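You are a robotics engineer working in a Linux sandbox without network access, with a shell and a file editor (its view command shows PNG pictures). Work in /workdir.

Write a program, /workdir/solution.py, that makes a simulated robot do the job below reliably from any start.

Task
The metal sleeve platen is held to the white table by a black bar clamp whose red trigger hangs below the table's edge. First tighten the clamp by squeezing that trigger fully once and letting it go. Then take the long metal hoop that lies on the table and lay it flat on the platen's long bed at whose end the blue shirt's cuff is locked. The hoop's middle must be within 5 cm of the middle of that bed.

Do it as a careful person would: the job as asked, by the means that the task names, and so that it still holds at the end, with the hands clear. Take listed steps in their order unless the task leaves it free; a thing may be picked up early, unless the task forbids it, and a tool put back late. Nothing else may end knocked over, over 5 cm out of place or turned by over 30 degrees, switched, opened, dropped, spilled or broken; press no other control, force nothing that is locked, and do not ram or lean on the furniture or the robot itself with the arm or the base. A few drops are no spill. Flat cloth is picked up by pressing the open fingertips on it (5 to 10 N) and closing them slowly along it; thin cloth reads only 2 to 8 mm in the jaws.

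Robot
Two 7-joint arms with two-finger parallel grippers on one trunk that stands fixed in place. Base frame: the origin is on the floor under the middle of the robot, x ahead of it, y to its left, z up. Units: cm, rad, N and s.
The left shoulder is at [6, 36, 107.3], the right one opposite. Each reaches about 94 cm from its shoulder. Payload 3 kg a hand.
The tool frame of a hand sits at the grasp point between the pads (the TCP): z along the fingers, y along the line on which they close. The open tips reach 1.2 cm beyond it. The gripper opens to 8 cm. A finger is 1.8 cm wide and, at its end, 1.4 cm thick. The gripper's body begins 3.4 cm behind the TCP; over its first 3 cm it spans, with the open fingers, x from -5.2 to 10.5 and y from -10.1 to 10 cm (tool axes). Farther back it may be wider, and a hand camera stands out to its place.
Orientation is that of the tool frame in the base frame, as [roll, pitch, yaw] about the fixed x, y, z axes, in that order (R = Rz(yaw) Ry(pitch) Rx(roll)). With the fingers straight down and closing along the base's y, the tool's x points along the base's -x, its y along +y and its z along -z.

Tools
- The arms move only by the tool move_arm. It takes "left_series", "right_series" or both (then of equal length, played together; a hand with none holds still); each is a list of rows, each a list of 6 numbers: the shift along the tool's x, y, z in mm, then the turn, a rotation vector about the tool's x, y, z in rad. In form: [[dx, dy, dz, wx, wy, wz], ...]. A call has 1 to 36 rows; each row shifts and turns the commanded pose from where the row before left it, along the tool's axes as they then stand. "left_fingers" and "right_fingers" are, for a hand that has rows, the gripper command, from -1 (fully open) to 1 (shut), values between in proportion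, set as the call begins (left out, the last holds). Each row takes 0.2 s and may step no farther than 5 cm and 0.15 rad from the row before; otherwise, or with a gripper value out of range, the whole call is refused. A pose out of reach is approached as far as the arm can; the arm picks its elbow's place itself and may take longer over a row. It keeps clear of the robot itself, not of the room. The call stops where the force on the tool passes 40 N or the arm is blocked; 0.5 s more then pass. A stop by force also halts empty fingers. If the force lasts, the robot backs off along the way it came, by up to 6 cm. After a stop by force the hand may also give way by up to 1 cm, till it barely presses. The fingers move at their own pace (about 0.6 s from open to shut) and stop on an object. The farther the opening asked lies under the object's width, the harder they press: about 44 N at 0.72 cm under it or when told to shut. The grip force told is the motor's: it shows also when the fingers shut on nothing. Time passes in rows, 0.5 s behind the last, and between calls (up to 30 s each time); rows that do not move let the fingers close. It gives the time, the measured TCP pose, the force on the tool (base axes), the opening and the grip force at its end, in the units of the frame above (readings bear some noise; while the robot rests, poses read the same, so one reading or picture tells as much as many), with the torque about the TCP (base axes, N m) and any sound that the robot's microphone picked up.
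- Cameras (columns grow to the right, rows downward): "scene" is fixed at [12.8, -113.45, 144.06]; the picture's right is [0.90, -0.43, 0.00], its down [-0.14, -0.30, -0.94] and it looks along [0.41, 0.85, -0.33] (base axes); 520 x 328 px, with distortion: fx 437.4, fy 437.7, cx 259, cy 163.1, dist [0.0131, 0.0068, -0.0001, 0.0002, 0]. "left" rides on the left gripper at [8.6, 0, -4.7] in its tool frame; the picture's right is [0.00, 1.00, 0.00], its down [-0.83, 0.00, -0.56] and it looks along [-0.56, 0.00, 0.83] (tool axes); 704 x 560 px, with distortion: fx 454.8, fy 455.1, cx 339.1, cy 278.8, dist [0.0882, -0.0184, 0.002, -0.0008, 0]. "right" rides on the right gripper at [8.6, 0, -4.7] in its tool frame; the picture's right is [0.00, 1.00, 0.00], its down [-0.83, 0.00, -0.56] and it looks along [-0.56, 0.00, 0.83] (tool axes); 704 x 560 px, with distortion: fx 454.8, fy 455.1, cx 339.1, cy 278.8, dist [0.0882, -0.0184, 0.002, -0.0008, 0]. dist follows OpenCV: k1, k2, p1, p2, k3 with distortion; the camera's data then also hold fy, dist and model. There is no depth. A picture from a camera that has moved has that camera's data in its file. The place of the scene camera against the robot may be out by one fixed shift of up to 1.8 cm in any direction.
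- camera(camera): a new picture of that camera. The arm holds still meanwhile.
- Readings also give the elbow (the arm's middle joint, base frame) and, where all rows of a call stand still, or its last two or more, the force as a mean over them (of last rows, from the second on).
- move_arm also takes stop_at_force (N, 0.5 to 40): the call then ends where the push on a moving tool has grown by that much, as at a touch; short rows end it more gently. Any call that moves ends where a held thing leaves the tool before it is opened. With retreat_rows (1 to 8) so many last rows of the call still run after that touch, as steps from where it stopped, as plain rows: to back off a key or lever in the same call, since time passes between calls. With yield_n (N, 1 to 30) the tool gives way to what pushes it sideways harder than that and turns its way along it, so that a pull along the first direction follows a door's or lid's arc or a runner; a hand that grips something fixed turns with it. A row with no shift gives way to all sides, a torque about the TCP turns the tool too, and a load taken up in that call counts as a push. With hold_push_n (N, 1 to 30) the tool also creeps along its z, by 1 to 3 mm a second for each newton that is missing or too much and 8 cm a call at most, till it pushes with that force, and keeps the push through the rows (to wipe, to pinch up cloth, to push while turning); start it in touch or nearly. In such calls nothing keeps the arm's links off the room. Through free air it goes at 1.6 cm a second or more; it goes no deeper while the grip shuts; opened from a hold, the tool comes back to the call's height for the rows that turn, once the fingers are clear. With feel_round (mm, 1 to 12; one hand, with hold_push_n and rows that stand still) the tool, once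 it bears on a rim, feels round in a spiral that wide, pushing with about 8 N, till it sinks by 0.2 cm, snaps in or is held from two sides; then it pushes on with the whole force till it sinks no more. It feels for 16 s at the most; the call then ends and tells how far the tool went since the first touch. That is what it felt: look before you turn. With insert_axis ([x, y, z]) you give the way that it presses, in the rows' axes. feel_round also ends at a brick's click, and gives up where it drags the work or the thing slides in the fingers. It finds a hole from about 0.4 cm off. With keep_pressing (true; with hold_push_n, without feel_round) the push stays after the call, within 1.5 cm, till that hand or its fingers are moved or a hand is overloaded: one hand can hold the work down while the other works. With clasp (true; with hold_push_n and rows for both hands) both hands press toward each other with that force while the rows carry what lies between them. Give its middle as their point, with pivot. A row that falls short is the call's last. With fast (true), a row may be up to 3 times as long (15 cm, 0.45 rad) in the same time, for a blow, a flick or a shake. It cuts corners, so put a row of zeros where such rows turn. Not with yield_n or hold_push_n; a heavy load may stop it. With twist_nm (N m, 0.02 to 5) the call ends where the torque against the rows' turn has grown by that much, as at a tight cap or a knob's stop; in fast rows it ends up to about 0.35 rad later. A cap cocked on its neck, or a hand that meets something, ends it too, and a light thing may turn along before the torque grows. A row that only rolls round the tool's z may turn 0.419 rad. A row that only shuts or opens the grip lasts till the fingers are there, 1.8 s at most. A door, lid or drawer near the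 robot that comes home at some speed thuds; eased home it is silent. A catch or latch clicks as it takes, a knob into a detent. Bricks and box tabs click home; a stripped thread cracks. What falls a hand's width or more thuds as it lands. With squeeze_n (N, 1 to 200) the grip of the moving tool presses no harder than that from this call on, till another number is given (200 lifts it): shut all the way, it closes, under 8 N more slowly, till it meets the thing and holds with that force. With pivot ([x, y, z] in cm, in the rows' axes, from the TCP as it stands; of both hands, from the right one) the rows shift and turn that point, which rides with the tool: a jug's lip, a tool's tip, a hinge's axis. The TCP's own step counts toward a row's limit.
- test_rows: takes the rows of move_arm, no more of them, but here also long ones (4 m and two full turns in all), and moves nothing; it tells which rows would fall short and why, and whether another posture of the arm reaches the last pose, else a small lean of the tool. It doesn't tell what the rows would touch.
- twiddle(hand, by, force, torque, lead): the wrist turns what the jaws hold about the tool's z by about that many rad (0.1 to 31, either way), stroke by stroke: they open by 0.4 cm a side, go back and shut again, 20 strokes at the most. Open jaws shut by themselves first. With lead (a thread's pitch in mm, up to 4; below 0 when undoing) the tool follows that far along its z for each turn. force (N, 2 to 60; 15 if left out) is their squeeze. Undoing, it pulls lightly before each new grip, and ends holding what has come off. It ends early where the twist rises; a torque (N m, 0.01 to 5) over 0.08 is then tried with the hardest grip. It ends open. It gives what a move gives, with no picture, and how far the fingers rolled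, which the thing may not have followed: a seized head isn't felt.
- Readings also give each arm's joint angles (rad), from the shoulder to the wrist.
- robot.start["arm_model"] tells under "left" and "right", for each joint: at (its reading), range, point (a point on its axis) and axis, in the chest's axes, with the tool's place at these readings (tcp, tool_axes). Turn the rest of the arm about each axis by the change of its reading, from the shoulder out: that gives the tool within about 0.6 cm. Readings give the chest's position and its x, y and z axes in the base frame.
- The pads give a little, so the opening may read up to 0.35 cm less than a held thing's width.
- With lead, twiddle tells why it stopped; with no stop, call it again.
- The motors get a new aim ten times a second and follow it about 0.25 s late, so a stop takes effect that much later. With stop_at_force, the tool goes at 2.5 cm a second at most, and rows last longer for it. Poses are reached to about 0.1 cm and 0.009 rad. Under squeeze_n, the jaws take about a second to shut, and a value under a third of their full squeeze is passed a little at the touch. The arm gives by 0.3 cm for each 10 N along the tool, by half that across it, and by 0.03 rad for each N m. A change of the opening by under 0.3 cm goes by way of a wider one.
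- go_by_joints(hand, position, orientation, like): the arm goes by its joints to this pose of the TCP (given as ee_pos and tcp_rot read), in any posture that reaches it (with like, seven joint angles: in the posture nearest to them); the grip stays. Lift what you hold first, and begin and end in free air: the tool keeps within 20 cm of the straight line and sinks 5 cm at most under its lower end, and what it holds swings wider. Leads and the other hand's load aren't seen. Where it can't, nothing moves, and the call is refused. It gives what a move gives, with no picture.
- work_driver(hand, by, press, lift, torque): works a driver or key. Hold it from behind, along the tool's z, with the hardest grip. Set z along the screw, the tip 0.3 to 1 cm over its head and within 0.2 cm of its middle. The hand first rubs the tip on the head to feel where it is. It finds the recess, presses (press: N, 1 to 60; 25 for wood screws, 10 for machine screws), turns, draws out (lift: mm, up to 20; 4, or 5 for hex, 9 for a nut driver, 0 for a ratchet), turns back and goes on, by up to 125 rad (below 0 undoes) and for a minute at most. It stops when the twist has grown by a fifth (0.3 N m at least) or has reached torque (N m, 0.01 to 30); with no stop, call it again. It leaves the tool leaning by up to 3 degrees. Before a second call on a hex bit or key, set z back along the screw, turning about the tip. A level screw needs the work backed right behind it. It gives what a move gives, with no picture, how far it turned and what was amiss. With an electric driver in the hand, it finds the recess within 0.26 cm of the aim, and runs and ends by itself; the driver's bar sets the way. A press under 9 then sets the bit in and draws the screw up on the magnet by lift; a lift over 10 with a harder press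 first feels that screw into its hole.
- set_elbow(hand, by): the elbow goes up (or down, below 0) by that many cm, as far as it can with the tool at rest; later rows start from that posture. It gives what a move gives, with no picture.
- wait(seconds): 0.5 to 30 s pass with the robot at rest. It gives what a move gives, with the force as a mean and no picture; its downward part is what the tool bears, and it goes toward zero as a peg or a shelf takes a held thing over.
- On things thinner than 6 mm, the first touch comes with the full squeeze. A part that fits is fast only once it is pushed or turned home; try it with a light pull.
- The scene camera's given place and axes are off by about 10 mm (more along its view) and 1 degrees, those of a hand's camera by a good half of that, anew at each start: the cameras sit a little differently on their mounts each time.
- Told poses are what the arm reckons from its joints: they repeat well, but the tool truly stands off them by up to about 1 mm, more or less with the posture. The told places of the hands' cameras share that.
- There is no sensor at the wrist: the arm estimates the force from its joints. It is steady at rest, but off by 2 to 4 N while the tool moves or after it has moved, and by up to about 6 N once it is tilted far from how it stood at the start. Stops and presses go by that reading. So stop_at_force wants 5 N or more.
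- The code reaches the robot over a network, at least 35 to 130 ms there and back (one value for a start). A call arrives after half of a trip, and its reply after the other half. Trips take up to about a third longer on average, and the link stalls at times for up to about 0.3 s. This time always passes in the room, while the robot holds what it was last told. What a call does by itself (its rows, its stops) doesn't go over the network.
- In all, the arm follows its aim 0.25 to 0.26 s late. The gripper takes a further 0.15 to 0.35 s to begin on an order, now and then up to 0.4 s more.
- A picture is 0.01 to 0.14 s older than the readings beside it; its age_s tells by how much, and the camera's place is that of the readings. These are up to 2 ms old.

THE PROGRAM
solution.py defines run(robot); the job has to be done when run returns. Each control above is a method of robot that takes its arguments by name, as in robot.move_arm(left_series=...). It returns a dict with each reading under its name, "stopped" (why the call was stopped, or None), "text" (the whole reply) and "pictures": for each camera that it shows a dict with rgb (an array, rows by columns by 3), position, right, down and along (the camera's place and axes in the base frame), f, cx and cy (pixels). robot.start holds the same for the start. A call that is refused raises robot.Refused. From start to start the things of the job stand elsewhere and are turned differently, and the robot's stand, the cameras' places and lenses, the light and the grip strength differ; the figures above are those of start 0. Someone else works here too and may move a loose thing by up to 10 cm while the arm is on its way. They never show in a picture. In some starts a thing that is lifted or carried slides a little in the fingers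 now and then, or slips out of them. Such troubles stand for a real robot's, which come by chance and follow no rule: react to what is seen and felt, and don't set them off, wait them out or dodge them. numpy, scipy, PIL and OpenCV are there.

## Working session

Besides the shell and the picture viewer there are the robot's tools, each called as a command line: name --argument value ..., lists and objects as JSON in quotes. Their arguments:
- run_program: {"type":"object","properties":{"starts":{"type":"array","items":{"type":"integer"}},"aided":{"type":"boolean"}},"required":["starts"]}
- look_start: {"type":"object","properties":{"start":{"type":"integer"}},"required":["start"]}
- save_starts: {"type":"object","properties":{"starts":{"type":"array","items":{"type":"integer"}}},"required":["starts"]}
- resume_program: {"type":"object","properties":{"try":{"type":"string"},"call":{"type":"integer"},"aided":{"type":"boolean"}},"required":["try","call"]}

Start 0 reads:
t: 0.0
left_ee_pos: [57.81, 34.26, 121.08]
left_tcp_rot: [3.141, 0.0, 3.141]
left_force: [0.0, 0.0, 0.0]
left_wrist_torque: [0.0, 0.0, 0.0]
left_finger_gap: 8.0
left_grip_force: 0.1
left_joint angles: [0.047, -0.138, -0.014, 1.868, -0.002, 1.412, 0.035]
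left_elbow: [9.79, 35.89, 139.7]
right_ee_pos: [56.16, -12.22, 123.06]
right_tcp_rot: [-3.141, 0.0, -3.141]
right_force: [0.0, 0.0, 0.0]
right_wrist_torque: [0.0, 0.0, 0.0]
right_finger_gap: 8.0
right_grip_force: 0.0
right_joint angles: [0.354, -0.017, 0.087, 1.679, 0.002, 1.48, 0.442]
right_elbow: [12.99, -32.7, 138.99]
chest position: [-0.01, 0.02, 107.28]
chest axes: [[1.0, 0.0, 0.0], [0.0, 1.0, 0.0], [0.0, 0.0, 1.0]]
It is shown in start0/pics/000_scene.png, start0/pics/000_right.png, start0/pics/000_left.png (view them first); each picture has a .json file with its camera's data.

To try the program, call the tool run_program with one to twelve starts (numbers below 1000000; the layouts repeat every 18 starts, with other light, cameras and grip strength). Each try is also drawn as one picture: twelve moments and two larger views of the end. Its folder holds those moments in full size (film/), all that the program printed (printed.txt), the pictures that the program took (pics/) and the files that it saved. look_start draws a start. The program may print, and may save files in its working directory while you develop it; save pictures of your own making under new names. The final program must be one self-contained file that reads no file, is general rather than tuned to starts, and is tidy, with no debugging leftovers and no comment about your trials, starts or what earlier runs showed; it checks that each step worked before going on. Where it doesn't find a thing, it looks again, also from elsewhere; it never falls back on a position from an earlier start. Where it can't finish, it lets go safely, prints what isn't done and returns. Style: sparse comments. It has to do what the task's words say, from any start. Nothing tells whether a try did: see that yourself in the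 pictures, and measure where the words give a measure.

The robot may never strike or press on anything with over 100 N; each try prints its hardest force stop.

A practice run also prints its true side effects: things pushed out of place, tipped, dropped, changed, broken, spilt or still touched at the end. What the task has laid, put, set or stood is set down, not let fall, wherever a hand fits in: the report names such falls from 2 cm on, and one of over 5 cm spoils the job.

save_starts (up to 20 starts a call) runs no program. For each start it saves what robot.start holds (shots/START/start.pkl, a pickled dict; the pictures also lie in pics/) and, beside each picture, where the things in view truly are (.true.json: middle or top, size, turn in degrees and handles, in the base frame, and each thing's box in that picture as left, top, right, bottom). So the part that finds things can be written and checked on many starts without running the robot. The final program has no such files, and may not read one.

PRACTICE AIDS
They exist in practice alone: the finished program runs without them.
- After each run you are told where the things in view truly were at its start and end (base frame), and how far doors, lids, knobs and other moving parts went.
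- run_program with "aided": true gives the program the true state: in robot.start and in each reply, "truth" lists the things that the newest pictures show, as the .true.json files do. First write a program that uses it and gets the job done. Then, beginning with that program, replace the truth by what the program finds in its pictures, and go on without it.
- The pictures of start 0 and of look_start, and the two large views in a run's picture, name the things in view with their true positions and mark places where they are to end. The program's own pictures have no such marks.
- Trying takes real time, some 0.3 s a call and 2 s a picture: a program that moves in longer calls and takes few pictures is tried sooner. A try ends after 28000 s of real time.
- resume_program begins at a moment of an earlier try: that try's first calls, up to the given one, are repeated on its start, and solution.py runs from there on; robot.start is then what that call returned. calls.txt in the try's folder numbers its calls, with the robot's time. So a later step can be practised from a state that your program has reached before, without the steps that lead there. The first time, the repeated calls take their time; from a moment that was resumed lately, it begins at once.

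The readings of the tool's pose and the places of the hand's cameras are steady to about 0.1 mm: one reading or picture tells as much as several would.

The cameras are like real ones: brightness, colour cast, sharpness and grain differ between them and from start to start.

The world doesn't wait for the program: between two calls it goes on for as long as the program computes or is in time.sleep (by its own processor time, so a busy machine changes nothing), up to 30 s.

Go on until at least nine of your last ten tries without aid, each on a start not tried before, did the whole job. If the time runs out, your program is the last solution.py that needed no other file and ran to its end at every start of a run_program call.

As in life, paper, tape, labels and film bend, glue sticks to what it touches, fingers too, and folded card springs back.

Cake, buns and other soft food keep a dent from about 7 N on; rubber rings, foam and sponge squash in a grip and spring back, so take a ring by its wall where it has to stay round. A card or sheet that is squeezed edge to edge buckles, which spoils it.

```bash
cd /workdir; ls -R . | head -50; cat start0/pics/*.json; nproc; free -g
```

```text
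.:
pics
start0

./pics:

./start0:
pics

./start0/pics:
000_left.json
000_left.png
000_right.json
000_right.png
000_scene.json
000_scene.png
{"position": [49.29, 34.24, 125.76], "right": [-0.0004, 1.0, 0.0003], "down": [0.8267, 0.0002, 0.5627], "along": [0.5627, 0.0004, -0.8267], "f": 454.8, "cx": 339.1, "cy": 278.8, "fy": 455.1, "dist": [0.0882, -0.0184, 0.002, -0.0008, 0], "model": "radial", "age_s": 0.09}{"position": [47.57, -12.17, 127.95], "right": [0.0003, 1.0, 0.0006], "down": [0.8265, -0.0006, 0.563], "along": [0.563, 0.0003, -0.8265], "f": 454.8, "cx": 339.1, "cy": 278.8, "fy": 455.1, "dist": [0.0882, -0.0184, 0.002, -0.0008, 0], "model": "radial", "age_s": 0.112}{"position": [12.8, -113.45, 144.06], "right": [0.9009, -0.434, 0.0], "down": [-0.1446, -0.3002, -0.9428], "along": [0.4092, 0.8494, -0.3332], "f": 437.4, "cx": 259.0, "cy": 163.1, "fy": 437.7, "dist": [0.0131, 0.0068, -0.0001, 0.0002, 0], "model": "radial", "age_s": 0.105}2
               total        used        free      shared  buff/cache   available
Mem:               3           0           3           0           0           3
Swap:              0           0           0
```

View /workdir/start0/pics/000_scene.png

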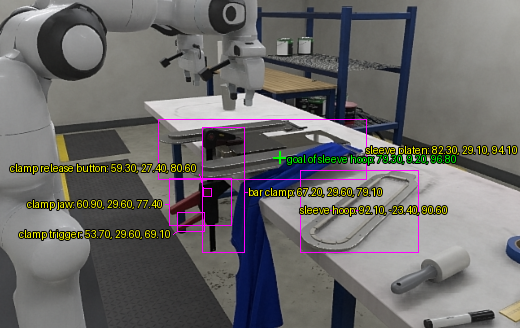

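View /workdir/start0/pics/000_right.png

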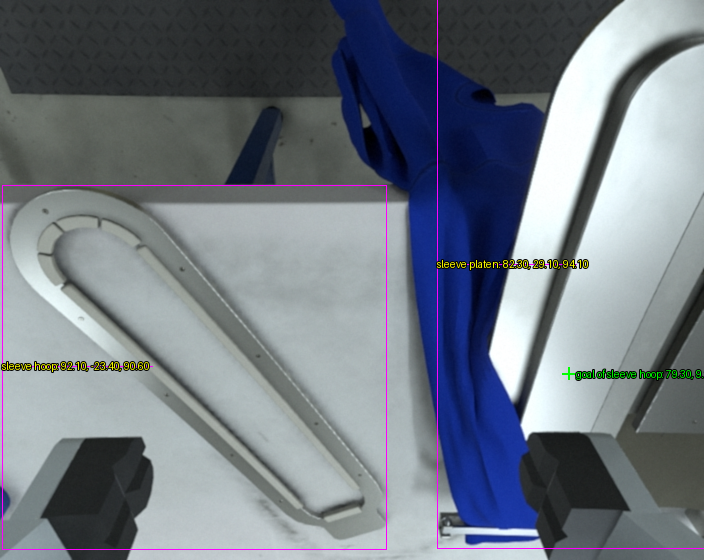

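View /workdir/start0/pics/000_left.png

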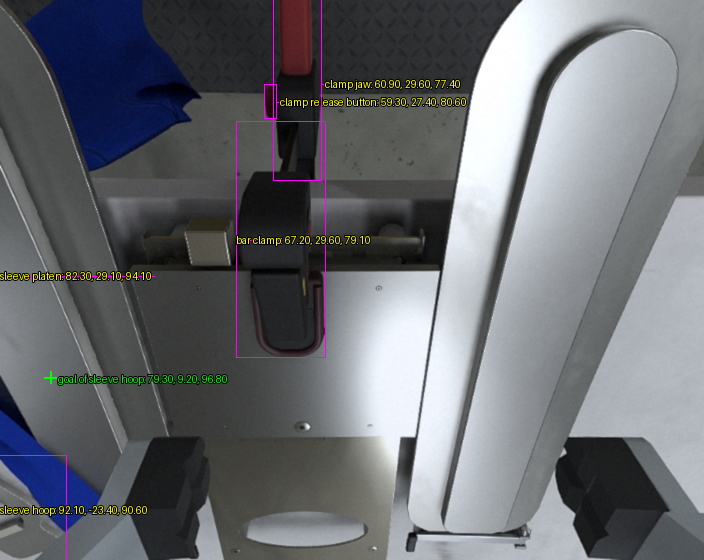

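save_starts --starts '[0,1,2,3,4,5,6,7,8,9,10,11,12,13,14,15,16,17]'

```text
shots/0: start.pkl, pics/000_scene.true.json, pics/000_right.true.json, pics/000_left.true.json
shots/1: start.pkl, pics/000_scene.true.json, pics/000_right.true.json, pics/000_left.true.json
shots/2: start.pkl, pics/000_scene.true.json, pics/000_right.true.json, pics/000_left.true.json
shots/3: start.pkl, pics/000_scene.true.json, pics/000_right.true.json, pics/000_left.true.json
shots/4: start.pkl, pics/000_scene.true.json, pics/000_right.true.json, pics/000_left.true.json
shots/5: start.pkl, pics/000_scene.true.json, pics/000_right.true.json, pics/000_left.true.json
shots/6: start.pkl, pics/000_scene.true.json, pics/000_right.true.json, pics/000_left.true.json
shots/7: start.pkl, pics/000_scene.true.json, pics/000_right.true.json, pics/000_left.true.json
shots/8: start.pkl, pics/000_scene.true.json, pics/000_right.true.json, pics/000_left.true.json
shots/9: start.pkl, pics/000_scene.true.json, pics/000_right.true.json, pics/000_left.true.json
shots/10: start.pkl, pics/000_scene.true.json, pics/000_right.true.json, pics/000_left.true.json
shots/11: start.pkl, pics/000_scene.true.json, pics/000_right.true.json, pics/000_left.true.json
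shots/12: start.pkl, pics/000_scene.true.json, pics/000_right.true.json, pics/000_left.true.json
shots/13: start.pkl, pics/000_scene.true.json, pics/000_right.true.json, pics/000_left.true.json
shots/14: start.pkl, pics/000_scene.true.json, pics/000_right.true.json, pics/000_left.true.json
shots/15: start.pkl, pics/000_scene.true.json, pics/000_right.true.json, pics/000_left.true.json
shots/16: start.pkl, pics/000_scene.true.json, pics/000_right.true.json, pics/000_left.true.json
shots/17: start.pkl, pics/000_scene.true.json, pics/000_right.true.json, pics/000_left.true.json
```

```bash
cd /workdir; ls -R shots/0; cat shots/0/pics/*.true.json; python -c "
import pickle
d=pickle.load(open('shots/0/start.pkl','rb'))
for k,v in d.items():
    if k!='pictures': print(k,v)
for k,v in d['pictures'].items(): print(k,{a:(b if a!='rgb' else b.shape) for a,b in v.items()})
"; python -V; pip list 2>/dev/null
```

```text
shots/0:
pics
start.pkl

shots/0/pics:
000_left.json
000_left.png
000_left.true.json
000_right.json
000_right.png
000_right.true.json
000_scene.json
000_scene.png
000_scene.true.json
{"time_s": 0.0, "things": [{"name": "clamp trigger", "centre": [53.7, 29.6, 69.1], "handles": [[50.5, 29.6, 68.0]], "moves": "turns", "axis": [0.0, 1.0, 0.0], "pivot": [58.4, 29.6, 70.8], "now": -0.0, "shut_open": [0.0, 24.0]}, {"name": "sleeve hoop", "centre": [92.1, -23.4, 90.6], "size": [63.0, 15.0, 1.2], "yaw": 28.0, "tilt": 0, "foot_top_z": [90.0, 91.1], "box": [-38, 455, 66, 561]}, {"name": "first sleeve bed", "top": [79.3, 9.2, 96.8], "size": [64.0, 16.0], "yaw": 0.0}, {"name": "bar clamp", "centre": [67.2, 29.6, 79.1], "size": [15.4, 5.4, 50.2], "yaw": 0.0, "tilt": 0, "foot_top_z": [54.0, 104.2], "box": [236, 121, 325, 357]}, {"name": "sleeve platen", "centre": [82.3, 29.1, 94.1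], "size": [69.0, 56.4, 8.3], "yaw": 0.0, "tilt": 0, "foot_top_z": [90.0, 98.3], "box": [-39, -22, 716, 574]}, {"name": "clamp release button", "centre": [59.3, 27.4, 80.6], "moves": "slides", "axis": [0.0, 1.0, 0.0], "now": -0.0, "shut_open": [0.0, 0.6], "box": [264, 84, 276, 118]}, {"name": "clamp jaw", "centre": [60.9, 29.6, 77.4], "moves": "slides", "axis": [0.0, 0.0, 1.0], "now": 0.05, "shut_open": [0.0, -10.5], "box": [273, -12, 321, 180]}]}{"time_s": 0.0, "things": [{"name": "clamp trigger", "centre": [53.7, 29.6, 69.1], "handles": [[50.5, 29.6, 68.0]], "moves": "turns", "axis": [0.0, 1.0, 0.0], "pivot": [58.4, 29.6, 70.8], "now": -0.0, "shut_open": [0.0, 24.0]}, {"name": "sleeve hoop", "centre": [92.1, -23.4, 90.6], "size": [63.0, 15.0, 1.2], "yaw": 28.0, "tilt": 0, "foot_top_z": [90.0, 91.1], "box": [2, 185, 386, 549]}, {"name": "first sleeve bed", "top": [79.3, 9.2, 96.8], "size": [64.0, 16.0], "yaw": 0.0}, {"name": "bar clamp", "centre": [67.2, 29.6, 79.1], "size": [15.4, 5.4, 50.2], "yaw": 0.0, "tilt": 0, "foot_top_z": [54.0, 104.2]}, {"name": "sleeve platen", "centre": [82.3, 29.1, 94.1], "size": [69.0, 56.4, 8.3], "yaw": 0.0, "tilt": 0, "foot_top_z": [90.0, 98.3], "box": [437, -21, 715, 548]}, {"name": "clamp release button", "centre": [59.3, 27.4, 80.6], "moves": "slides", "axis": [0.0, 1.0, 0.0], "now": -0.0, "shut_open": [0.0, 0.6]}, {"name": "clamp jaw", "centre": [60.9, 29.6, 77.4], "moves": "slides", "axis": [0.0, 0.0, 1.0], "now": 0.05, "shut_open": [0.0, -10.5]}]}{"time_s": 0.0, "things": [{"name": "clamp trigger", "centre": [53.7, 29.6, 69.1], "handles": [[50.5, 29.6, 68.0]], "moves": "turns", "axis": [0.0, 1.0, 0.0], "pivot": [58.4, 29.6, 70.8], "now": -0.0, "shut_open": [0.0, 24.0], "box": [177, 212, 204, 231]}, {"name": "sleeve hoop", "centre":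 [92.1, -23.4, 90.6], "size": [63.0, 15.0, 1.2], "yaw": 28.0, "tilt": 0, "foot_top_z": [90.0, 91.1], "box": [300, 170, 418, 252]}, {"name": "first sleeve bed", "top": [79.3, 9.2, 96.8], "size": [64.0, 16.0], "yaw": 0.0}, {"name": "bar clamp", "centre": [67.2, 29.6, 79.1], "size": [15.4, 5.4, 50.2], "yaw": 0.0, "tilt": 0, "foot_top_z": [54.0, 104.2], "box": [202, 127, 244, 252]}, {"name": "sleeve platen", "centre": [82.3, 29.1, 94.1], "size": [69.0, 56.4, 8.3], "yaw": 0.0, "tilt": 0, "foot_top_z": [90.0, 98.3], "box": [158, 119, 366, 179]}, {"name": "clamp release button", "centre": [59.3, 27.4, 80.6], "moves": "slides", "axis": [0.0, 1.0, 0.0], "now": -0.0, "shut_open": [0.0, 0.6], "box": [203, 188, 211, 196]}, {"name": "clamp jaw", "centre": [60.9, 29.6, 77.4], "moves": "slides", "axis": [0.0, 0.0, 1.0], "now": 0.05, "shut_open": [0.0, -10.5], "box": [169, 178, 231, 225]}]}stopped None
text t: 0.0
left_ee_pos: [57.81, 34.26, 121.08]
left_tcp_rot: [3.141, 0.0, 3.141]
left_force: [0.0, 0.0, 0.0]
left_wrist_torque: [0.0, 0.0, 0.0]
left_finger_gap: 8.0
left_grip_force: 0.1
left_joint angles: [0.047, -0.138, -0.014, 1.868, -0.002, 1.412, 0.035]
left_elbow: [9.79, 35.89, 139.7]
right_ee_pos: [56.16, -12.22, 123.06]
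right_tcp_rot: [-3.141, 0.0, -3.141]
right_force: [0.0, 0.0, 0.0]
right_wrist_torque: [0.0, 0.0, 0.0]
right_finger_gap: 8.0
right_grip_force: 0.0
right_joint angles: [0.354, -0.017, 0.087, 1.679, 0.002, 1.48, 0.442]
right_elbow: [12.99, -32.7, 138.99]
chest position: [-0.01, 0.02, 107.28]
chest axes: [[1.0, 0.0, 0.0], [0.0, 1.0, 0.0], [0.0, 0.0, 1.0]]
t 0.0
left_ee_pos [57.81, 34.26, 121.08]
left_tcp_rot [3.141, 0.0, 3.141]
left_force [0.0, 0.0, 0.0]
left_wrist_torque [0.0, 0.0, 0.0]
left_finger_gap 8.0
left_grip_force 0.1
left_joint angles [0.047, -0.138, -0.014, 1.868, -0.002, 1.412, 0.035]
left_elbow [9.79, 35.89, 139.7]
right_ee_pos [56.16, -12.22, 123.06]
right_tcp_rot [-3.141, 0.0, -3.141]
right_force [0.0, 0.0, 0.0]
right_wrist_torque [0.0, 0.0, 0.0]
right_finger_gap 8.0
right_grip_force 0.0
right_joint angles [0.354, -0.017, 0.087, 1.679, 0.002, 1.48, 0.442]
right_elbow [12.99, -32.7, 138.99]
chest position [-0.01, 0.02, 107.28]
chest axes [[1.0, 0.0, 0.0], [0.0, 1.0, 0.0], [0.0, 0.0, 1.0]]
arm_model {'left': {'at': [0.048, -0.13788, -0.01309, 1.8682, -0.00192, 1.41145, 0.03543], 'range': [[-2.86234, 2.86234], [-1.72788, 1.72788], [-2.86234, 2.86234], [0.10472, 3.03687], [-2.86234, 2.86234], [-0.57596, 3.12414], [-3.64774, 2.07694]], 'point': [[6.0, 36.0, 0.0], [6.0, 36.0, 0.0], [1.66, 36.21, 31.3], [9.83, 35.92, 32.43], [49.03, 34.56, 34.47], [49.03, 34.56, 34.47], [57.82, 34.25, 23.77]], 'axis': [[0.0, 0.0, -1.0], [0.0479, 0.9989, 0.0], [0.1372, -0.0066, -0.9905], [0.0349, 0.9994, -0.0018], [-0.9867, 0.0348, 0.159], [0.0352, 0.9994, 0.0001], [0.0002, -0.0001, 1.0]], 'slides': [False, False, False, False, False, False, False], 'tcp': [57.82, 34.25, 13.77], 'tool_axes': [[-1.0, -0.0001, 0.0002], [-0.0001, 1.0, 0.0001], [-0.0002, 0.0001, -1.0]]}, 'right': {'at': [0.355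, -0.01693, 0.08674, 1.67831, 0.00157, 1.48004, 0.44192], 'range': [[-2.86234, 2.86234], [-1.72788, 1.72788], [-2.86234, 2.86234], [0.10472, 3.03687], [-2.86234, 2.86234], [-0.57596, 3.12414], [-3.64774, 2.07694]], 'point': [[6.0, -36.0, 0.0], [6.0, -36.0, 0.0], [5.5, -36.19, 31.6], [12.95, -32.66, 31.74], [48.2, -15.99, 36.48], [48.2, -15.99, 36.48], [56.15, -12.22, 25.78]], 'axis': [[0.0, 0.0, 1.0], [-0.3476, 0.9376, 0.0], [-0.016, -0.0059, 0.9999], [-0.4275, 0.904, -0.0015], [0.9004, 0.4256, -0.0905], [-0.4274, 0.9041, 0.0], [0.0002, 0.0001, -1.0]], 'slides': [False, False, False, False, False, False, False], 'tcp': [56.16, -12.22, 15.78], 'tool_axes': [[-1.0, 0.0002, -0.0002], [0.0002, 1.0, 0.0001], [0.0002, 0.0001, -1.0]]}}
scene {'position': array([  12.8 , -113.45,  144.06]), 'right': array([ 0.9009, -0.434 ,  0.    ]), 'down': array([-0.1446, -0.3002, -0.9428]), 'along': array([ 0.4092,  0.8494, -0.3332]), 'f': 437.4, 'cx': 259.0, 'cy': 163.1, 'fy': 437.7, 'dist': array([ 0.0131,  0.0068, -0.0001,  0.0002,  0.    ]), 'model': 'radial', 'age_s': 0.105, 'rgb': (328, 520, 3)}
right {'position': array([ 47.57, -12.17, 127.95]), 'right': array([3.e-04, 1.e+00, 6.e-04]), 'down': array([ 8.265e-01, -6.000e-04,  5.630e-01]), 'along': array([ 5.630e-01,  3.000e-04, -8.265e-01]), 'f': 454.8, 'cx': 339.1, 'cy': 278.8, 'fy': 455.1, 'dist': array([ 0.0882, -0.0184,  0.002 , -0.0008,  0.    ]), 'model': 'radial', 'age_s': 0.112, 'rgb': (560, 704, 3)}
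left {'position': array([ 49.29,  34.24, 125.76]), 'right': array([-4.e-04,  1.e+00,  3.e-04]), 'down': array([8.267e-01, 2.000e-04, 5.627e-01]), 'along': array([ 5.627e-01,  4.000e-04, -8.267e-01]), 'f': 454.8, 'cx': 339.1, 'cy': 278.8, 'fy': 455.1, 'dist': array([ 0.0882, -0.0184,  0.002 , -0.0008,  0.    ]), 'model': 'radial', 'age_s': 0.09, 'rgb': (560, 704, 3)}
Python 3.13.15
```

```bash
cd /workdir; mkdir -p dev; cat > dev/tab.py <<'E'
import json,pickle,sys,glob,os
import numpy as np
from PIL import Image
ss=sorted(int(os.path.basename(p)) for p in glob.glob('shots/*'))
for s in ss:
    d=pickle.load(open(f'shots/{s}/start.pkl','rb'))
    T={}
    for c in ['scene','left','right']:
        for t in json.load(open(f'shots/{s}/pics/000_{c}.true.json'))['things']: T[t['name']]=t
    print(s,'L',d['left_ee_pos'],'R',d['right_ee_pos'],'chest',d['chest position'],'cam',d['pictures']['scene']['position'],d['pictures']['scene']['f'],d['pictures']['left']['f'],d['pictures']['left']['rgb'].shape)
    for n,t in T.items():
        print('    ',n,{k:v for k,v in t.items() if k not in('name','box','moves')})
E
python dev/tab.py; python -c "
import cv2,scipy,numpy;print(cv2.__version__,scipy.__version__,numpy.__version__)
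try:
    import matplotlib; print('mpl')
except Exception as e: print(e)
try:
    import torch; print('torch')
except Exception as e: print(e)
"; which gcc g++
```

```text
0 L [57.81, 34.26, 121.08] R [56.16, -12.22, 123.06] chest [-0.01, 0.02, 107.28] cam [  12.8  -113.45  144.06] 437.4 454.8 (560, 704, 3)
     clamp trigger {'centre': [53.7, 29.6, 69.1], 'handles': [[50.5, 29.6, 68.0]], 'axis': [0.0, 1.0, 0.0], 'pivot': [58.4, 29.6, 70.8], 'now': -0.0, 'shut_open': [0.0, 24.0]}
     sleeve hoop {'centre': [92.1, -23.4, 90.6], 'size': [63.0, 15.0, 1.2], 'yaw': 28.0, 'tilt': 0, 'foot_top_z': [90.0, 91.1]}
     first sleeve bed {'top': [79.3, 9.2, 96.8], 'size': [64.0, 16.0], 'yaw': 0.0}
     bar clamp {'centre': [67.2, 29.6, 79.1], 'size': [15.4, 5.4, 50.2], 'yaw': 0.0, 'tilt': 0, 'foot_top_z': [54.0, 104.2]}
     sleeve platen {'centre': [82.3, 29.1, 94.1], 'size': [69.0, 56.4, 8.3], 'yaw': 0.0, 'tilt': 0, 'foot_top_z': [90.0, 98.3]}
     clamp release button {'centre': [59.3, 27.4, 80.6], 'axis': [0.0, 1.0, 0.0], 'now': -0.0, 'shut_open': [0.0, 0.6]}
     clamp jaw {'centre': [60.9, 29.6, 77.4], 'axis': [0.0, 0.0, 1.0], 'now': 0.05, 'shut_open': [0.0, -10.5]}
1 L [50.41, 22.12, 120.11] R [53.52, -24.65, 118.31] chest [-0.0, 0.0, 107.31] cam [  45.79 -108.9   117.34] 437.4 454.8 (560, 704, 3)
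     clamp trigger {'centre': [48.7, 24.6, 69.1], 'handles': [[45.5, 24.6, 68.0]], 'axis': [0.0, 1.0, 0.0], 'pivot': [53.4, 24.6, 70.8], 'now': -0.0, 'shut_open': [0.0, 24.0]}
     sleeve hoop {'centre': [81.2, -38.7, 90.6], 'size': [63.0, 15.0, 1.2], 'yaw': -8.0, 'tilt': 0, 'foot_top_z': [90.0, 91.1]}
     first sleeve bed {'top': [74.3, 4.2, 96.8], 'size': [64.0, 16.0], 'yaw': 0.0}
     bar clamp {'centre': [62.2, 24.6, 79.1], 'size': [15.4, 5.4, 50.2], 'yaw': 0.0, 'tilt': 0, 'foot_top_z': [54.0, 104.2]}
     sleeve platen {'centre': [77.3, 24.1, 94.1], 'size': [69.0, 56.4, 8.3], 'yaw': 0.0, 'tilt': 0, 'foot_top_z': [90.0, 98.3]}
     clamp release button {'centre': [54.3, 22.4, 80.6], 'axis': [0.0, 1.0, 0.0], 'now': -0.0, 'shut_open': [0.0, 0.6]}
     clamp jaw {'centre': [55.9, 24.6, 77.4], 'axis': [0.0, 0.0, 1.0], 'now': 0.05, 'shut_open': [0.0, -10.5]}
2 L [56.54, 25.54, 121.06] R [57.5, -18.63, 116.45] chest [0.01, -0.01, 107.3] cam [  58.12 -111.35  131.87] 437.4 454.8 (560, 704, 3)
     clamp trigger {'centre': [43.7, 24.6, 69.1], 'handles': [[40.5, 24.6, 68.0]], 'axis': [0.0, 1.0, 0.0], 'pivot': [48.4, 24.6, 70.8], 'now': -0.0, 'shut_open': [0.0, 24.0]}
     sleeve hoop {'centre': [94.0, -28.0, 90.6], 'size': [63.0, 15.0, 1.2], 'yaw': -149.0, 'tilt': 0, 'foot_top_z': [90.0, 91.1]}
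     first sleeve bed {'top': [69.3, 4.2, 96.8], 'size': [64.0, 16.0], 'yaw': 0.0}
     bar clamp {'centre': [57.2, 24.6, 79.1], 'size': [15.4, 5.4, 50.2], 'yaw': 0.0, 'tilt': 0, 'foot_top_z': [54.0, 104.2]}
     sleeve platen {'centre': [72.3, 24.1, 94.1], 'size': [69.0, 56.4, 8.3], 'yaw': 0.0, 'tilt': 0, 'foot_top_z': [90.0, 98.3]}
     clamp release button {'centre': [49.3, 22.4, 80.6], 'axis': [0.0, 1.0, 0.0], 'now': -0.0, 'shut_open': [0.0, 0.6]}
     clamp jaw {'centre': [50.9, 24.6, 77.4], 'axis': [0.0, 0.0, 1.0], 'now': 0.05, 'shut_open': [0.0, -10.5]}
3 L [51.11, 25.84, 123.12] R [66.85, -16.96, 117.21] chest [0.0, -0.01, 107.31] cam [ 23.7   68.12 129.08] 289.8 454.8 (560, 704, 3)
     clamp trigger {'centre': [53.7, 24.6, 69.1], 'handles': [[50.5, 24.6, 68.0]], 'axis': [0.0, 1.0, 0.0], 'pivot': [58.4, 24.6, 70.8], 'now': -0.0, 'shut_open': [0.0, 24.0]}
     sleeve hoop {'centre': [85.5, -30.4, 90.6], 'size': [63.0, 15.0, 1.2], 'yaw': -12.0, 'tilt': 0, 'foot_top_z': [90.0, 91.1]}
     first sleeve bed {'top': [79.3, 4.2, 96.8], 'size': [64.0, 16.0], 'yaw': 0.0}
     bar clamp {'centre': [67.2, 24.6, 79.1], 'size': [15.4, 5.4, 50.2], 'yaw': 0.0, 'tilt': 0, 'foot_top_z': [54.0, 104.2]}
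     sleeve platen {'centre': [82.3, 24.1, 94.1], 'size': [69.0, 56.4, 8.3], 'yaw': 0.0, 'tilt': 0, 'foot_top_z': [90.0, 98.3]}
     clamp release button {'centre': [59.3, 22.4, 80.6], 'axis': [0.0, 1.0, 0.0], 'now': -0.0, 'shut_open': [0.0, 0.6]}
4 L [45.61, 25.97, 117.41] R [59.2, -20.6, 126.15] chest [-0.0, -0.01, 107.3] cam [  1.12 -83.42 119.92] 437.4 454.8 (560, 704, 3)
     clamp trigger {'centre': [48.7, 24.6, 69.1], 'handles': [[45.5, 24.6, 68.0]], 'axis': [0.0, 1.0, 0.0], 'pivot': [53.4, 24.6, 70.8], 'now': -0.0, 'shut_open': [0.0, 24.0]}
     sleeve hoop {'centre': [87.5, -35.4, 90.6], 'size': [63.0, 15.0, 1.2], 'yaw': 165.0, 'tilt': 0, 'foot_top_z': [90.0, 91.1]}
     first sleeve bed {'top': [74.3, 4.2, 96.8], 'size': [64.0, 16.0], 'yaw': 0.0}
     bar clamp {'centre': [62.2, 24.6, 79.1], 'size': [15.4, 5.4, 50.2], 'yaw': 0.0, 'tilt': 0, 'foot_top_z': [54.0, 104.2]}
     sleeve platen {'centre': [77.3, 24.1, 94.1], 'size': [69.0, 56.4, 8.3], 'yaw': 0.0, 'tilt': 0, 'foot_top_z': [90.0, 98.3]}
     clamp release button {'centre': [54.3, 22.4, 80.6], 'axis': [0.0, 1.0, 0.0], 'now': -0.0, 'shut_open': [0.0, 0.6]}
     clamp jaw {'centre': [55.9, 24.6, 77.4], 'axis': [0.0, 0.0, 1.0], 'now': 0.05, 'shut_open': [0.0, -10.5]}
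5 L [50.44, 28.46, 120.69] R [60.49, -13.57, 116.98] chest [-0.01, -0.01, 107.3] cam [ 12.45 -80.13 125.08] 437.4 454.8 (560, 704, 3)
     clamp trigger {'centre': [53.7, 29.6, 69.1], 'handles': [[50.5, 29.6, 68.0]], 'axis': [0.0, 1.0, 0.0], 'pivot': [58.4, 29.6, 70.8], 'now': -0.0, 'shut_open': [0.0, 24.0]}
     sleeve hoop {'centre': [86.5, -24.3, 90.6], 'size': [63.0, 15.0, 1.2], 'yaw': -153.0, 'tilt': 0, 'foot_top_z': [90.0, 91.1]}
     first sleeve bed {'top': [79.3, 9.2, 96.8], 'size': [64.0, 16.0], 'yaw': 0.0}
     bar clamp {'centre': [67.2, 29.6, 79.1], 'size': [15.4, 5.4, 50.2], 'yaw': 0.0, 'tilt': 0, 'foot_top_z': [54.0, 104.2]}
     sleeve platen {'centre': [82.3, 29.1, 94.1], 'size': [69.0, 56.4, 8.3], 'yaw': 0.0, 'tilt': 0, 'foot_top_z': [90.0, 98.3]}
     clamp release button {'centre': [59.3, 27.4, 80.6], 'axis': [0.0, 1.0, 0.0], 'now': -0.0, 'shut_open': [0.0, 0.6]}
     clamp jaw {'centre': [60.9, 29.6, 77.4], 'axis': [0.0, 0.0, 1.0], 'now': 0.05, 'shut_open': [0.0, -10.5]}
6 L [54.41, 21.57, 125.28] R [64.05, -21.6, 123.81] chest [0.02, -0.01, 107.3] cam [  8.79 -84.62 115.79] 430.1 454.8 (560, 704, 3)
     clamp trigger {'centre': [53.7, 19.6, 69.1], 'handles': [[50.5, 19.6, 68.0]], 'axis': [0.0, 1.0, 0.0], 'pivot': [58.4, 19.6, 70.8], 'now': -0.0, 'shut_open': [0.0, 24.0]}
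     sleeve hoop {'centre': [93.4, -31.7, 90.6], 'size': [63.0, 15.0, 1.2], 'yaw': 14.0, 'tilt': 0, 'foot_top_z': [90.0, 91.1]}
     first sleeve bed {'top': [79.3, -0.8, 96.8], 'size': [64.0, 16.0], 'yaw': 0.0}
     bar clamp {'centre': [67.2, 19.6, 79.1], 'size': [15.4, 5.4, 50.2], 'yaw': 0.0, 'tilt': 0, 'foot_top_z': [54.0, 104.2]}
     sleeve platen {'centre': [82.3, 19.1, 94.1], 'size': [69.0, 56.4, 8.3], 'yaw': 0.0, 'tilt': 0, 'foot_top_z': [90.0, 98.3]}
7 L [59.62, 33.36, 123.11] R [52.18, -15.13, 120.96] chest [-0.01, 0.0, 107.3] cam [  52.45 -106.74  127.13] 398.7 454.8 (560, 704, 3)
     clamp trigger {'centre': [43.7, 24.6, 69.1], 'handles': [[40.5, 24.6, 68.0]], 'axis': [0.0, 1.0, 0.0], 'pivot': [48.4, 24.6, 70.8], 'now': -0.0, 'shut_open': [0.0, 24.0]}
     sleeve hoop {'centre': [81.0, -34.3, 90.6], 'size': [63.0, 15.0, 1.2], 'yaw': -149.0, 'tilt': 0, 'foot_top_z': [90.0, 91.1]}
     first sleeve bed {'top': [69.3, 4.2, 96.8], 'size': [64.0, 16.0], 'yaw': 0.0}
     bar clamp {'centre': [57.2, 24.6, 79.1], 'size': [15.4, 5.4, 50.2], 'yaw': 0.0, 'tilt': 0, 'foot_top_z': [54.0, 104.2]}
     sleeve platen {'centre': [72.3, 24.1, 94.1], 'size': [69.0, 56.4, 8.3], 'yaw': 0.0, 'tilt': 0, 'foot_top_z': [90.0, 98.3]}
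8 L [52.5, 33.21, 122.52] R [66.06, -14.92, 118.21] chest [-0.0, 0.01, 107.3] cam [ 57.99 -95.5  117.15] 414.7 454.8 (560, 704, 3)
     clamp trigger {'centre': [53.7, 24.6, 69.1], 'handles': [[50.5, 24.6, 68.0]], 'axis': [0.0, 1.0, 0.0], 'pivot': [58.4, 24.6, 70.8], 'now': -0.0, 'shut_open': [0.0, 24.0]}
     sleeve hoop {'centre': [91.8, -29.0, 90.6], 'size': [63.0, 15.0, 1.2], 'yaw': -176.0, 'tilt': 0, 'foot_top_z': [90.0, 91.1]}
     first sleeve bed {'top': [79.3, 4.2, 96.8], 'size': [64.0, 16.0], 'yaw': 0.0}
     bar clamp {'centre': [67.2, 24.6, 79.1], 'size': [15.4, 5.4, 50.2], 'yaw': 0.0, 'tilt': 0, 'foot_top_z': [54.0, 104.2]}
     sleeve platen {'centre': [82.3, 24.1, 94.1], 'size': [69.0, 56.4, 8.3], 'yaw': 0.0, 'tilt': 0, 'foot_top_z': [90.0, 98.3]}
     clamp release button {'centre': [59.3, 22.4, 80.6], 'axis': [0.0, 1.0, 0.0], 'now': -0.0, 'shut_open': [0.0, 0.6]}
9 L [50.39, 34.37, 125.14] R [58.8, -17.1, 123.92] chest [-0.0, 0.02, 107.3] cam [ 15.95  69.   128.55] 291.6 454.8 (560, 704, 3)
     clamp trigger {'centre': [48.7, 24.6, 69.1], 'handles': [[45.5, 24.6, 68.0]], 'axis': [0.0, 1.0, 0.0], 'pivot': [53.4, 24.6, 70.8], 'now': -0.0, 'shut_open': [0.0, 24.0]}
     sleeve hoop {'centre': [83.7, -24.1, 90.6], 'size': [63.0, 15.0, 1.2], 'yaw': 11.0, 'tilt': 0, 'foot_top_z': [90.0, 91.1]}
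     first sleeve bed {'top': [74.3, 4.2, 96.8], 'size': [64.0, 16.0], 'yaw': 0.0}
     bar clamp {'centre': [62.2, 24.6, 79.1], 'size': [15.4, 5.4, 50.2], 'yaw': 0.0, 'tilt': 0, 'foot_top_z': [54.0, 104.2]}
     sleeve platen {'centre': [77.3, 24.1, 94.1], 'size': [69.0, 56.4, 8.3], 'yaw': 0.0, 'tilt': 0, 'foot_top_z': [90.0, 98.3]}
10 L [47.68, 26.59, 123.36] R [63.26, -10.76, 117.47] chest [0.0, 0.0, 107.29] cam [  15.58 -117.64  146.85] 437.4 454.8 (560, 704, 3)
     clamp trigger {'centre': [53.7, 29.6, 69.1], 'handles': [[50.5, 29.6, 68.0]], 'axis': [0.0, 1.0, 0.0], 'pivot': [58.4, 29.6, 70.8], 'now': -0.0, 'shut_open': [0.0, 24.0]}
     sleeve hoop {'centre': [85.4, -29.8, 90.6], 'size': [63.0, 15.0, 1.2], 'yaw': -16.0, 'tilt': 0, 'foot_top_z': [90.0, 91.1]}
     first sleeve bed {'top': [79.3, 9.2, 96.8], 'size': [64.0, 16.0], 'yaw': 0.0}
     bar clamp {'centre': [67.2, 29.6, 79.1], 'size': [15.4, 5.4, 50.2], 'yaw': 0.0, 'tilt': 0, 'foot_top_z': [54.0, 104.2]}
     sleeve platen {'centre': [82.3, 29.1, 94.1], 'size': [69.0, 56.4, 8.3], 'yaw': 0.0, 'tilt': 0, 'foot_top_z': [90.0, 98.3]}
     clamp release button {'centre': [59.3, 27.4, 80.6], 'axis': [0.0, 1.0, 0.0], 'now': -0.0, 'shut_open': [0.0, 0.6]}
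11 L [57.93, 22.19, 120.79] R [61.03, -24.9, 122.19] chest [-0.01, 0.01, 107.3] cam [  36.59 -111.98  126.96] 433.0 454.8 (560, 704, 3)
     clamp trigger {'centre': [53.7, 19.6, 69.1], 'handles': [[50.5, 19.6, 68.0]], 'axis': [0.0, 1.0, 0.0], 'pivot': [58.4, 19.6, 70.8], 'now': -0.0, 'shut_open': [0.0, 24.0]}
     sleeve hoop {'centre': [90.8, -41.1, 90.6], 'size': [63.0, 15.0, 1.2], 'yaw': 28.0, 'tilt': 0, 'foot_top_z': [90.0, 91.1]}
     first sleeve bed {'top': [79.3, -0.8, 96.8], 'size': [64.0, 16.0], 'yaw': 0.0}
     bar clamp {'centre': [67.2, 19.6, 79.1], 'size': [15.4, 5.4, 50.2], 'yaw': 0.0, 'tilt': 0, 'foot_top_z': [54.0, 104.2]}
     sleeve platen {'centre': [82.3, 19.1, 94.1], 'size': [69.0, 56.4, 8.3], 'yaw': 0.0, 'tilt': 0, 'foot_top_z': [90.0, 98.3]}
     clamp release button {'centre': [59.3, 17.4, 80.6], 'axis': [0.0, 1.0, 0.0], 'now': -0.0, 'shut_open': [0.0, 0.6]}
     clamp jaw {'centre': [60.9, 19.6, 77.4], 'axis': [0.0, 0.0, 1.0], 'now': 0.05, 'shut_open': [0.0, -10.5]}
12 L [51.69, 39.78, 123.42] R [66.63, -19.26, 119.52] chest [0.02, 0.01, 107.29] cam [ 65.64  90.61 130.55] 293.4 454.8 (560, 704, 3)
     clamp trigger {'centre': [53.7, 29.6, 69.1], 'handles': [[50.5, 29.6, 68.0]], 'axis': [0.0, 1.0, 0.0], 'pivot': [58.4, 29.6, 70.8], 'now': -0.0, 'shut_open': [0.0, 24.0]}
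     sleeve hoop {'centre': [88.0, -17.6, 90.6], 'size': [63.0, 15.0, 1.2], 'yaw': -175.0, 'tilt': 0, 'foot_top_z': [90.0, 91.1]}
     first sleeve bed {'top': [79.3, 9.2, 96.8], 'size': [64.0, 16.0], 'yaw': 0.0}
     bar clamp {'centre': [67.2, 29.6, 79.1], 'size': [15.4, 5.4, 50.2], 'yaw': 0.0, 'tilt': 0, 'foot_top_z': [54.0, 104.2]}
     sleeve platen {'centre': [82.3, 29.1, 94.1], 'size': [69.0, 56.4, 8.3], 'yaw': 0.0, 'tilt': 0, 'foot_top_z': [90.0, 98.3]}
13 L [50.77, 23.51, 122.94] R [60.12, -15.02, 117.8] chest [0.01, 0.01, 107.3] cam [ 16.35  67.26 114.23] 263.4 454.8 (560, 704, 3)
     clamp trigger {'centre': [53.7, 24.6, 69.1], 'handles': [[50.5, 24.6, 68.0]], 'axis': [0.0, 1.0, 0.0], 'pivot': [58.4, 24.6, 70.8], 'now': -0.0, 'shut_open': [0.0, 24.0]}
     sleeve hoop {'centre': [84.6, -35.8, 90.6], 'size': [63.0, 15.0, 1.2], 'yaw': -27.0, 'tilt': 0, 'foot_top_z': [90.0, 91.1]}
     first sleeve bed {'top': [79.3, 4.2, 96.8], 'size': [64.0, 16.0], 'yaw': 0.0}
     bar clamp {'centre': [67.2, 24.6, 79.1], 'size': [15.4, 5.4, 50.2], 'yaw': 0.0, 'tilt': 0, 'foot_top_z': [54.0, 104.2]}
     sleeve platen {'centre': [82.3, 24.1, 94.1], 'size': [69.0, 56.4, 8.3], 'yaw': 0.0, 'tilt': 0, 'foot_top_z': [90.0, 98.3]}
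     clamp release button {'centre': [59.3, 22.4, 80.6], 'axis': [0.0, 1.0, 0.0], 'now': -0.0, 'shut_open': [0.0, 0.6]}
14 L [60.63, 26.46, 125.01] R [63.03, -17.99, 119.0] chest [-0.0, -0.01, 107.3] cam [ 21.28  67.98 128.43] 294.3 454.8 (560, 704, 3)
     clamp trigger {'centre': [53.7, 24.6, 69.1], 'handles': [[50.5, 24.6, 68.0]], 'axis': [0.0, 1.0, 0.0], 'pivot': [58.4, 24.6, 70.8], 'now': -0.0, 'shut_open': [0.0, 24.0]}
     sleeve hoop {'centre': [91.1, -23.8, 90.6], 'size': [63.0, 15.0, 1.2], 'yaw': -162.0, 'tilt': 0, 'foot_top_z': [90.0, 91.1]}
     first sleeve bed {'top': [79.3, 4.2, 96.8], 'size': [64.0, 16.0], 'yaw': 0.0}
     bar clamp {'centre': [67.2, 24.6, 79.1], 'size': [15.4, 5.4, 50.2], 'yaw': 0.0, 'tilt': 0, 'foot_top_z': [54.0, 104.2]}
     sleeve platen {'centre': [82.3, 24.1, 94.1], 'size': [69.0, 56.4, 8.3], 'yaw': 0.0, 'tilt': 0, 'foot_top_z': [90.0, 98.3]}
     clamp release button {'centre': [59.3, 22.4, 80.6], 'axis': [0.0, 1.0, 0.0], 'now': -0.0, 'shut_open': [0.0, 0.6]}
15 L [54.36, 22.9, 127.19] R [51.34, -25.13, 126.65] chest [0.02, -0.01, 107.31] cam [ 19.08 -76.51 128.64] 413.6 454.8 (560, 704, 3)
     clamp trigger {'centre': [53.7, 19.6, 69.1], 'handles': [[50.5, 19.6, 68.0]], 'axis': [0.0, 1.0, 0.0], 'pivot': [58.4, 19.6, 70.8], 'now': -0.0, 'shut_open': [0.0, 24.0]}
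     sleeve hoop {'centre': [84.6, -28.5, 90.6], 'size': [63.0, 15.0, 1.2], 'yaw': 179.0, 'tilt': 0, 'foot_top_z': [90.0, 91.1]}
     first sleeve bed {'top': [79.3, -0.8, 96.8], 'size': [64.0, 16.0], 'yaw': 0.0}
     bar clamp {'centre': [67.2, 19.6, 79.1], 'size': [15.4, 5.4, 50.2], 'yaw': 0.0, 'tilt': 0, 'foot_top_z': [54.0, 104.2]}
     sleeve platen {'centre': [82.3, 19.1, 94.1], 'size': [69.0, 56.4, 8.3], 'yaw': 0.0, 'tilt': 0, 'foot_top_z': [90.0, 98.3]}
16 L [54.67, 28.12, 125.85] R [52.15, -16.42, 123.3] chest [0.0, 0.0, 107.3] cam [ 16.31 -80.38 127.45] 410.3 454.8 (560, 704, 3)
     clamp trigger {'centre': [48.7, 24.6, 69.1], 'handles': [[45.5, 24.6, 68.0]], 'axis': [0.0, 1.0, 0.0], 'pivot': [53.4, 24.6, 70.8], 'now': -0.0, 'shut_open': [0.0, 24.0]}
     sleeve hoop {'centre': [92.0, -29.0, 90.6], 'size': [63.0, 15.0, 1.2], 'yaw': -177.0, 'tilt': 0, 'foot_top_z': [90.0, 91.1]}
     first sleeve bed {'top': [74.3, 4.2, 96.8], 'size': [64.0, 16.0], 'yaw': 0.0}
     bar clamp {'centre': [62.2, 24.6, 79.1], 'size': [15.4, 5.4, 50.2], 'yaw': 0.0, 'tilt': 0, 'foot_top_z': [54.0, 104.2]}
     sleeve platen {'centre': [77.3, 24.1, 94.1], 'size': [69.0, 56.4, 8.3], 'yaw': 0.0, 'tilt': 0, 'foot_top_z': [90.0, 98.3]}
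17 L [59.13, 30.76, 121.44] R [64.48, -10.33, 119.32] chest [-0.01, -0.0, 107.29] cam [ 32.1  -89.15 116.7 ] 415.4 454.8 (560, 704, 3)
     clamp trigger {'centre': [48.7, 29.6, 69.1], 'handles': [[45.5, 29.6, 68.0]], 'axis': [0.0, 1.0, 0.0], 'pivot': [53.4, 29.6, 70.8], 'now': -0.0, 'shut_open': [0.0, 24.0]}
     sleeve hoop {'centre': [88.7, -24.8, 90.6], 'size': [63.0, 15.0, 1.2], 'yaw': 3.0, 'tilt': 0, 'foot_top_z': [90.0, 91.1]}
     first sleeve bed {'top': [74.3, 9.2, 96.8], 'size': [64.0, 16.0], 'yaw': 0.0}
     bar clamp {'centre': [62.2, 29.6, 79.1], 'size': [15.4, 5.4, 50.2], 'yaw': 0.0, 'tilt': 0, 'foot_top_z': [54.0, 104.2]}
     sleeve platen {'centre': [77.3, 29.1, 94.1], 'size': [69.0, 56.4, 8.3], 'yaw': 0.0, 'tilt': 0, 'foot_top_z': [90.0, 98.3]}
     clamp release button {'centre': [54.3, 27.4, 80.6], 'axis': [0.0, 1.0, 0.0], 'now': -0.0, 'shut_open': [0.0, 0.6]}
     clamp jaw {'centre': [55.9, 29.6, 77.4], 'axis': [0.0, 0.0, 1.0], 'now': 0.05, 'shut_open': [0.0, -10.5]}
4.12.0 1.16.1 2.3.5
No module named 'matplotlib'
No module named 'torch'which: no gcc in (/usr/local/sbin:/usr/local/bin:/usr/sbin:/usr/bin:/sbin:/bin)
which: no g++ in (/usr/local/sbin:/usr/local/bin:/usr/sbin:/usr/bin:/sbin:/bin)
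```

```bash
cd /workdir; cat > dev/mont.py <<'E'
import pickle,numpy as np,cv2
for g in range(3):
    rows=[]
    for s in range(g*6,g*6+6):
        d=pickle.load(open(f'shots/{s}/start.pkl','rb'))
        ims=[]
        for c in ['scene','right','left']:
            im=d['pictures'][c]['rgb'][:,:,::-1]
            h=328; w=int(im.shape[1]*h/im.shape[0])
            ims.append(cv2.resize(im,(w,h),interpolation=cv2.INTER_AREA))
        r=np.hstack(ims).copy(); cv2.putText(r,str(s),(5,25),0,1,(0,255,255),2)
        rows.append(r)
    cv2.imwrite(f'dev/m{g}.png',np.vstack(rows))
E
python dev/mont.py
```

```text
(no output)
```

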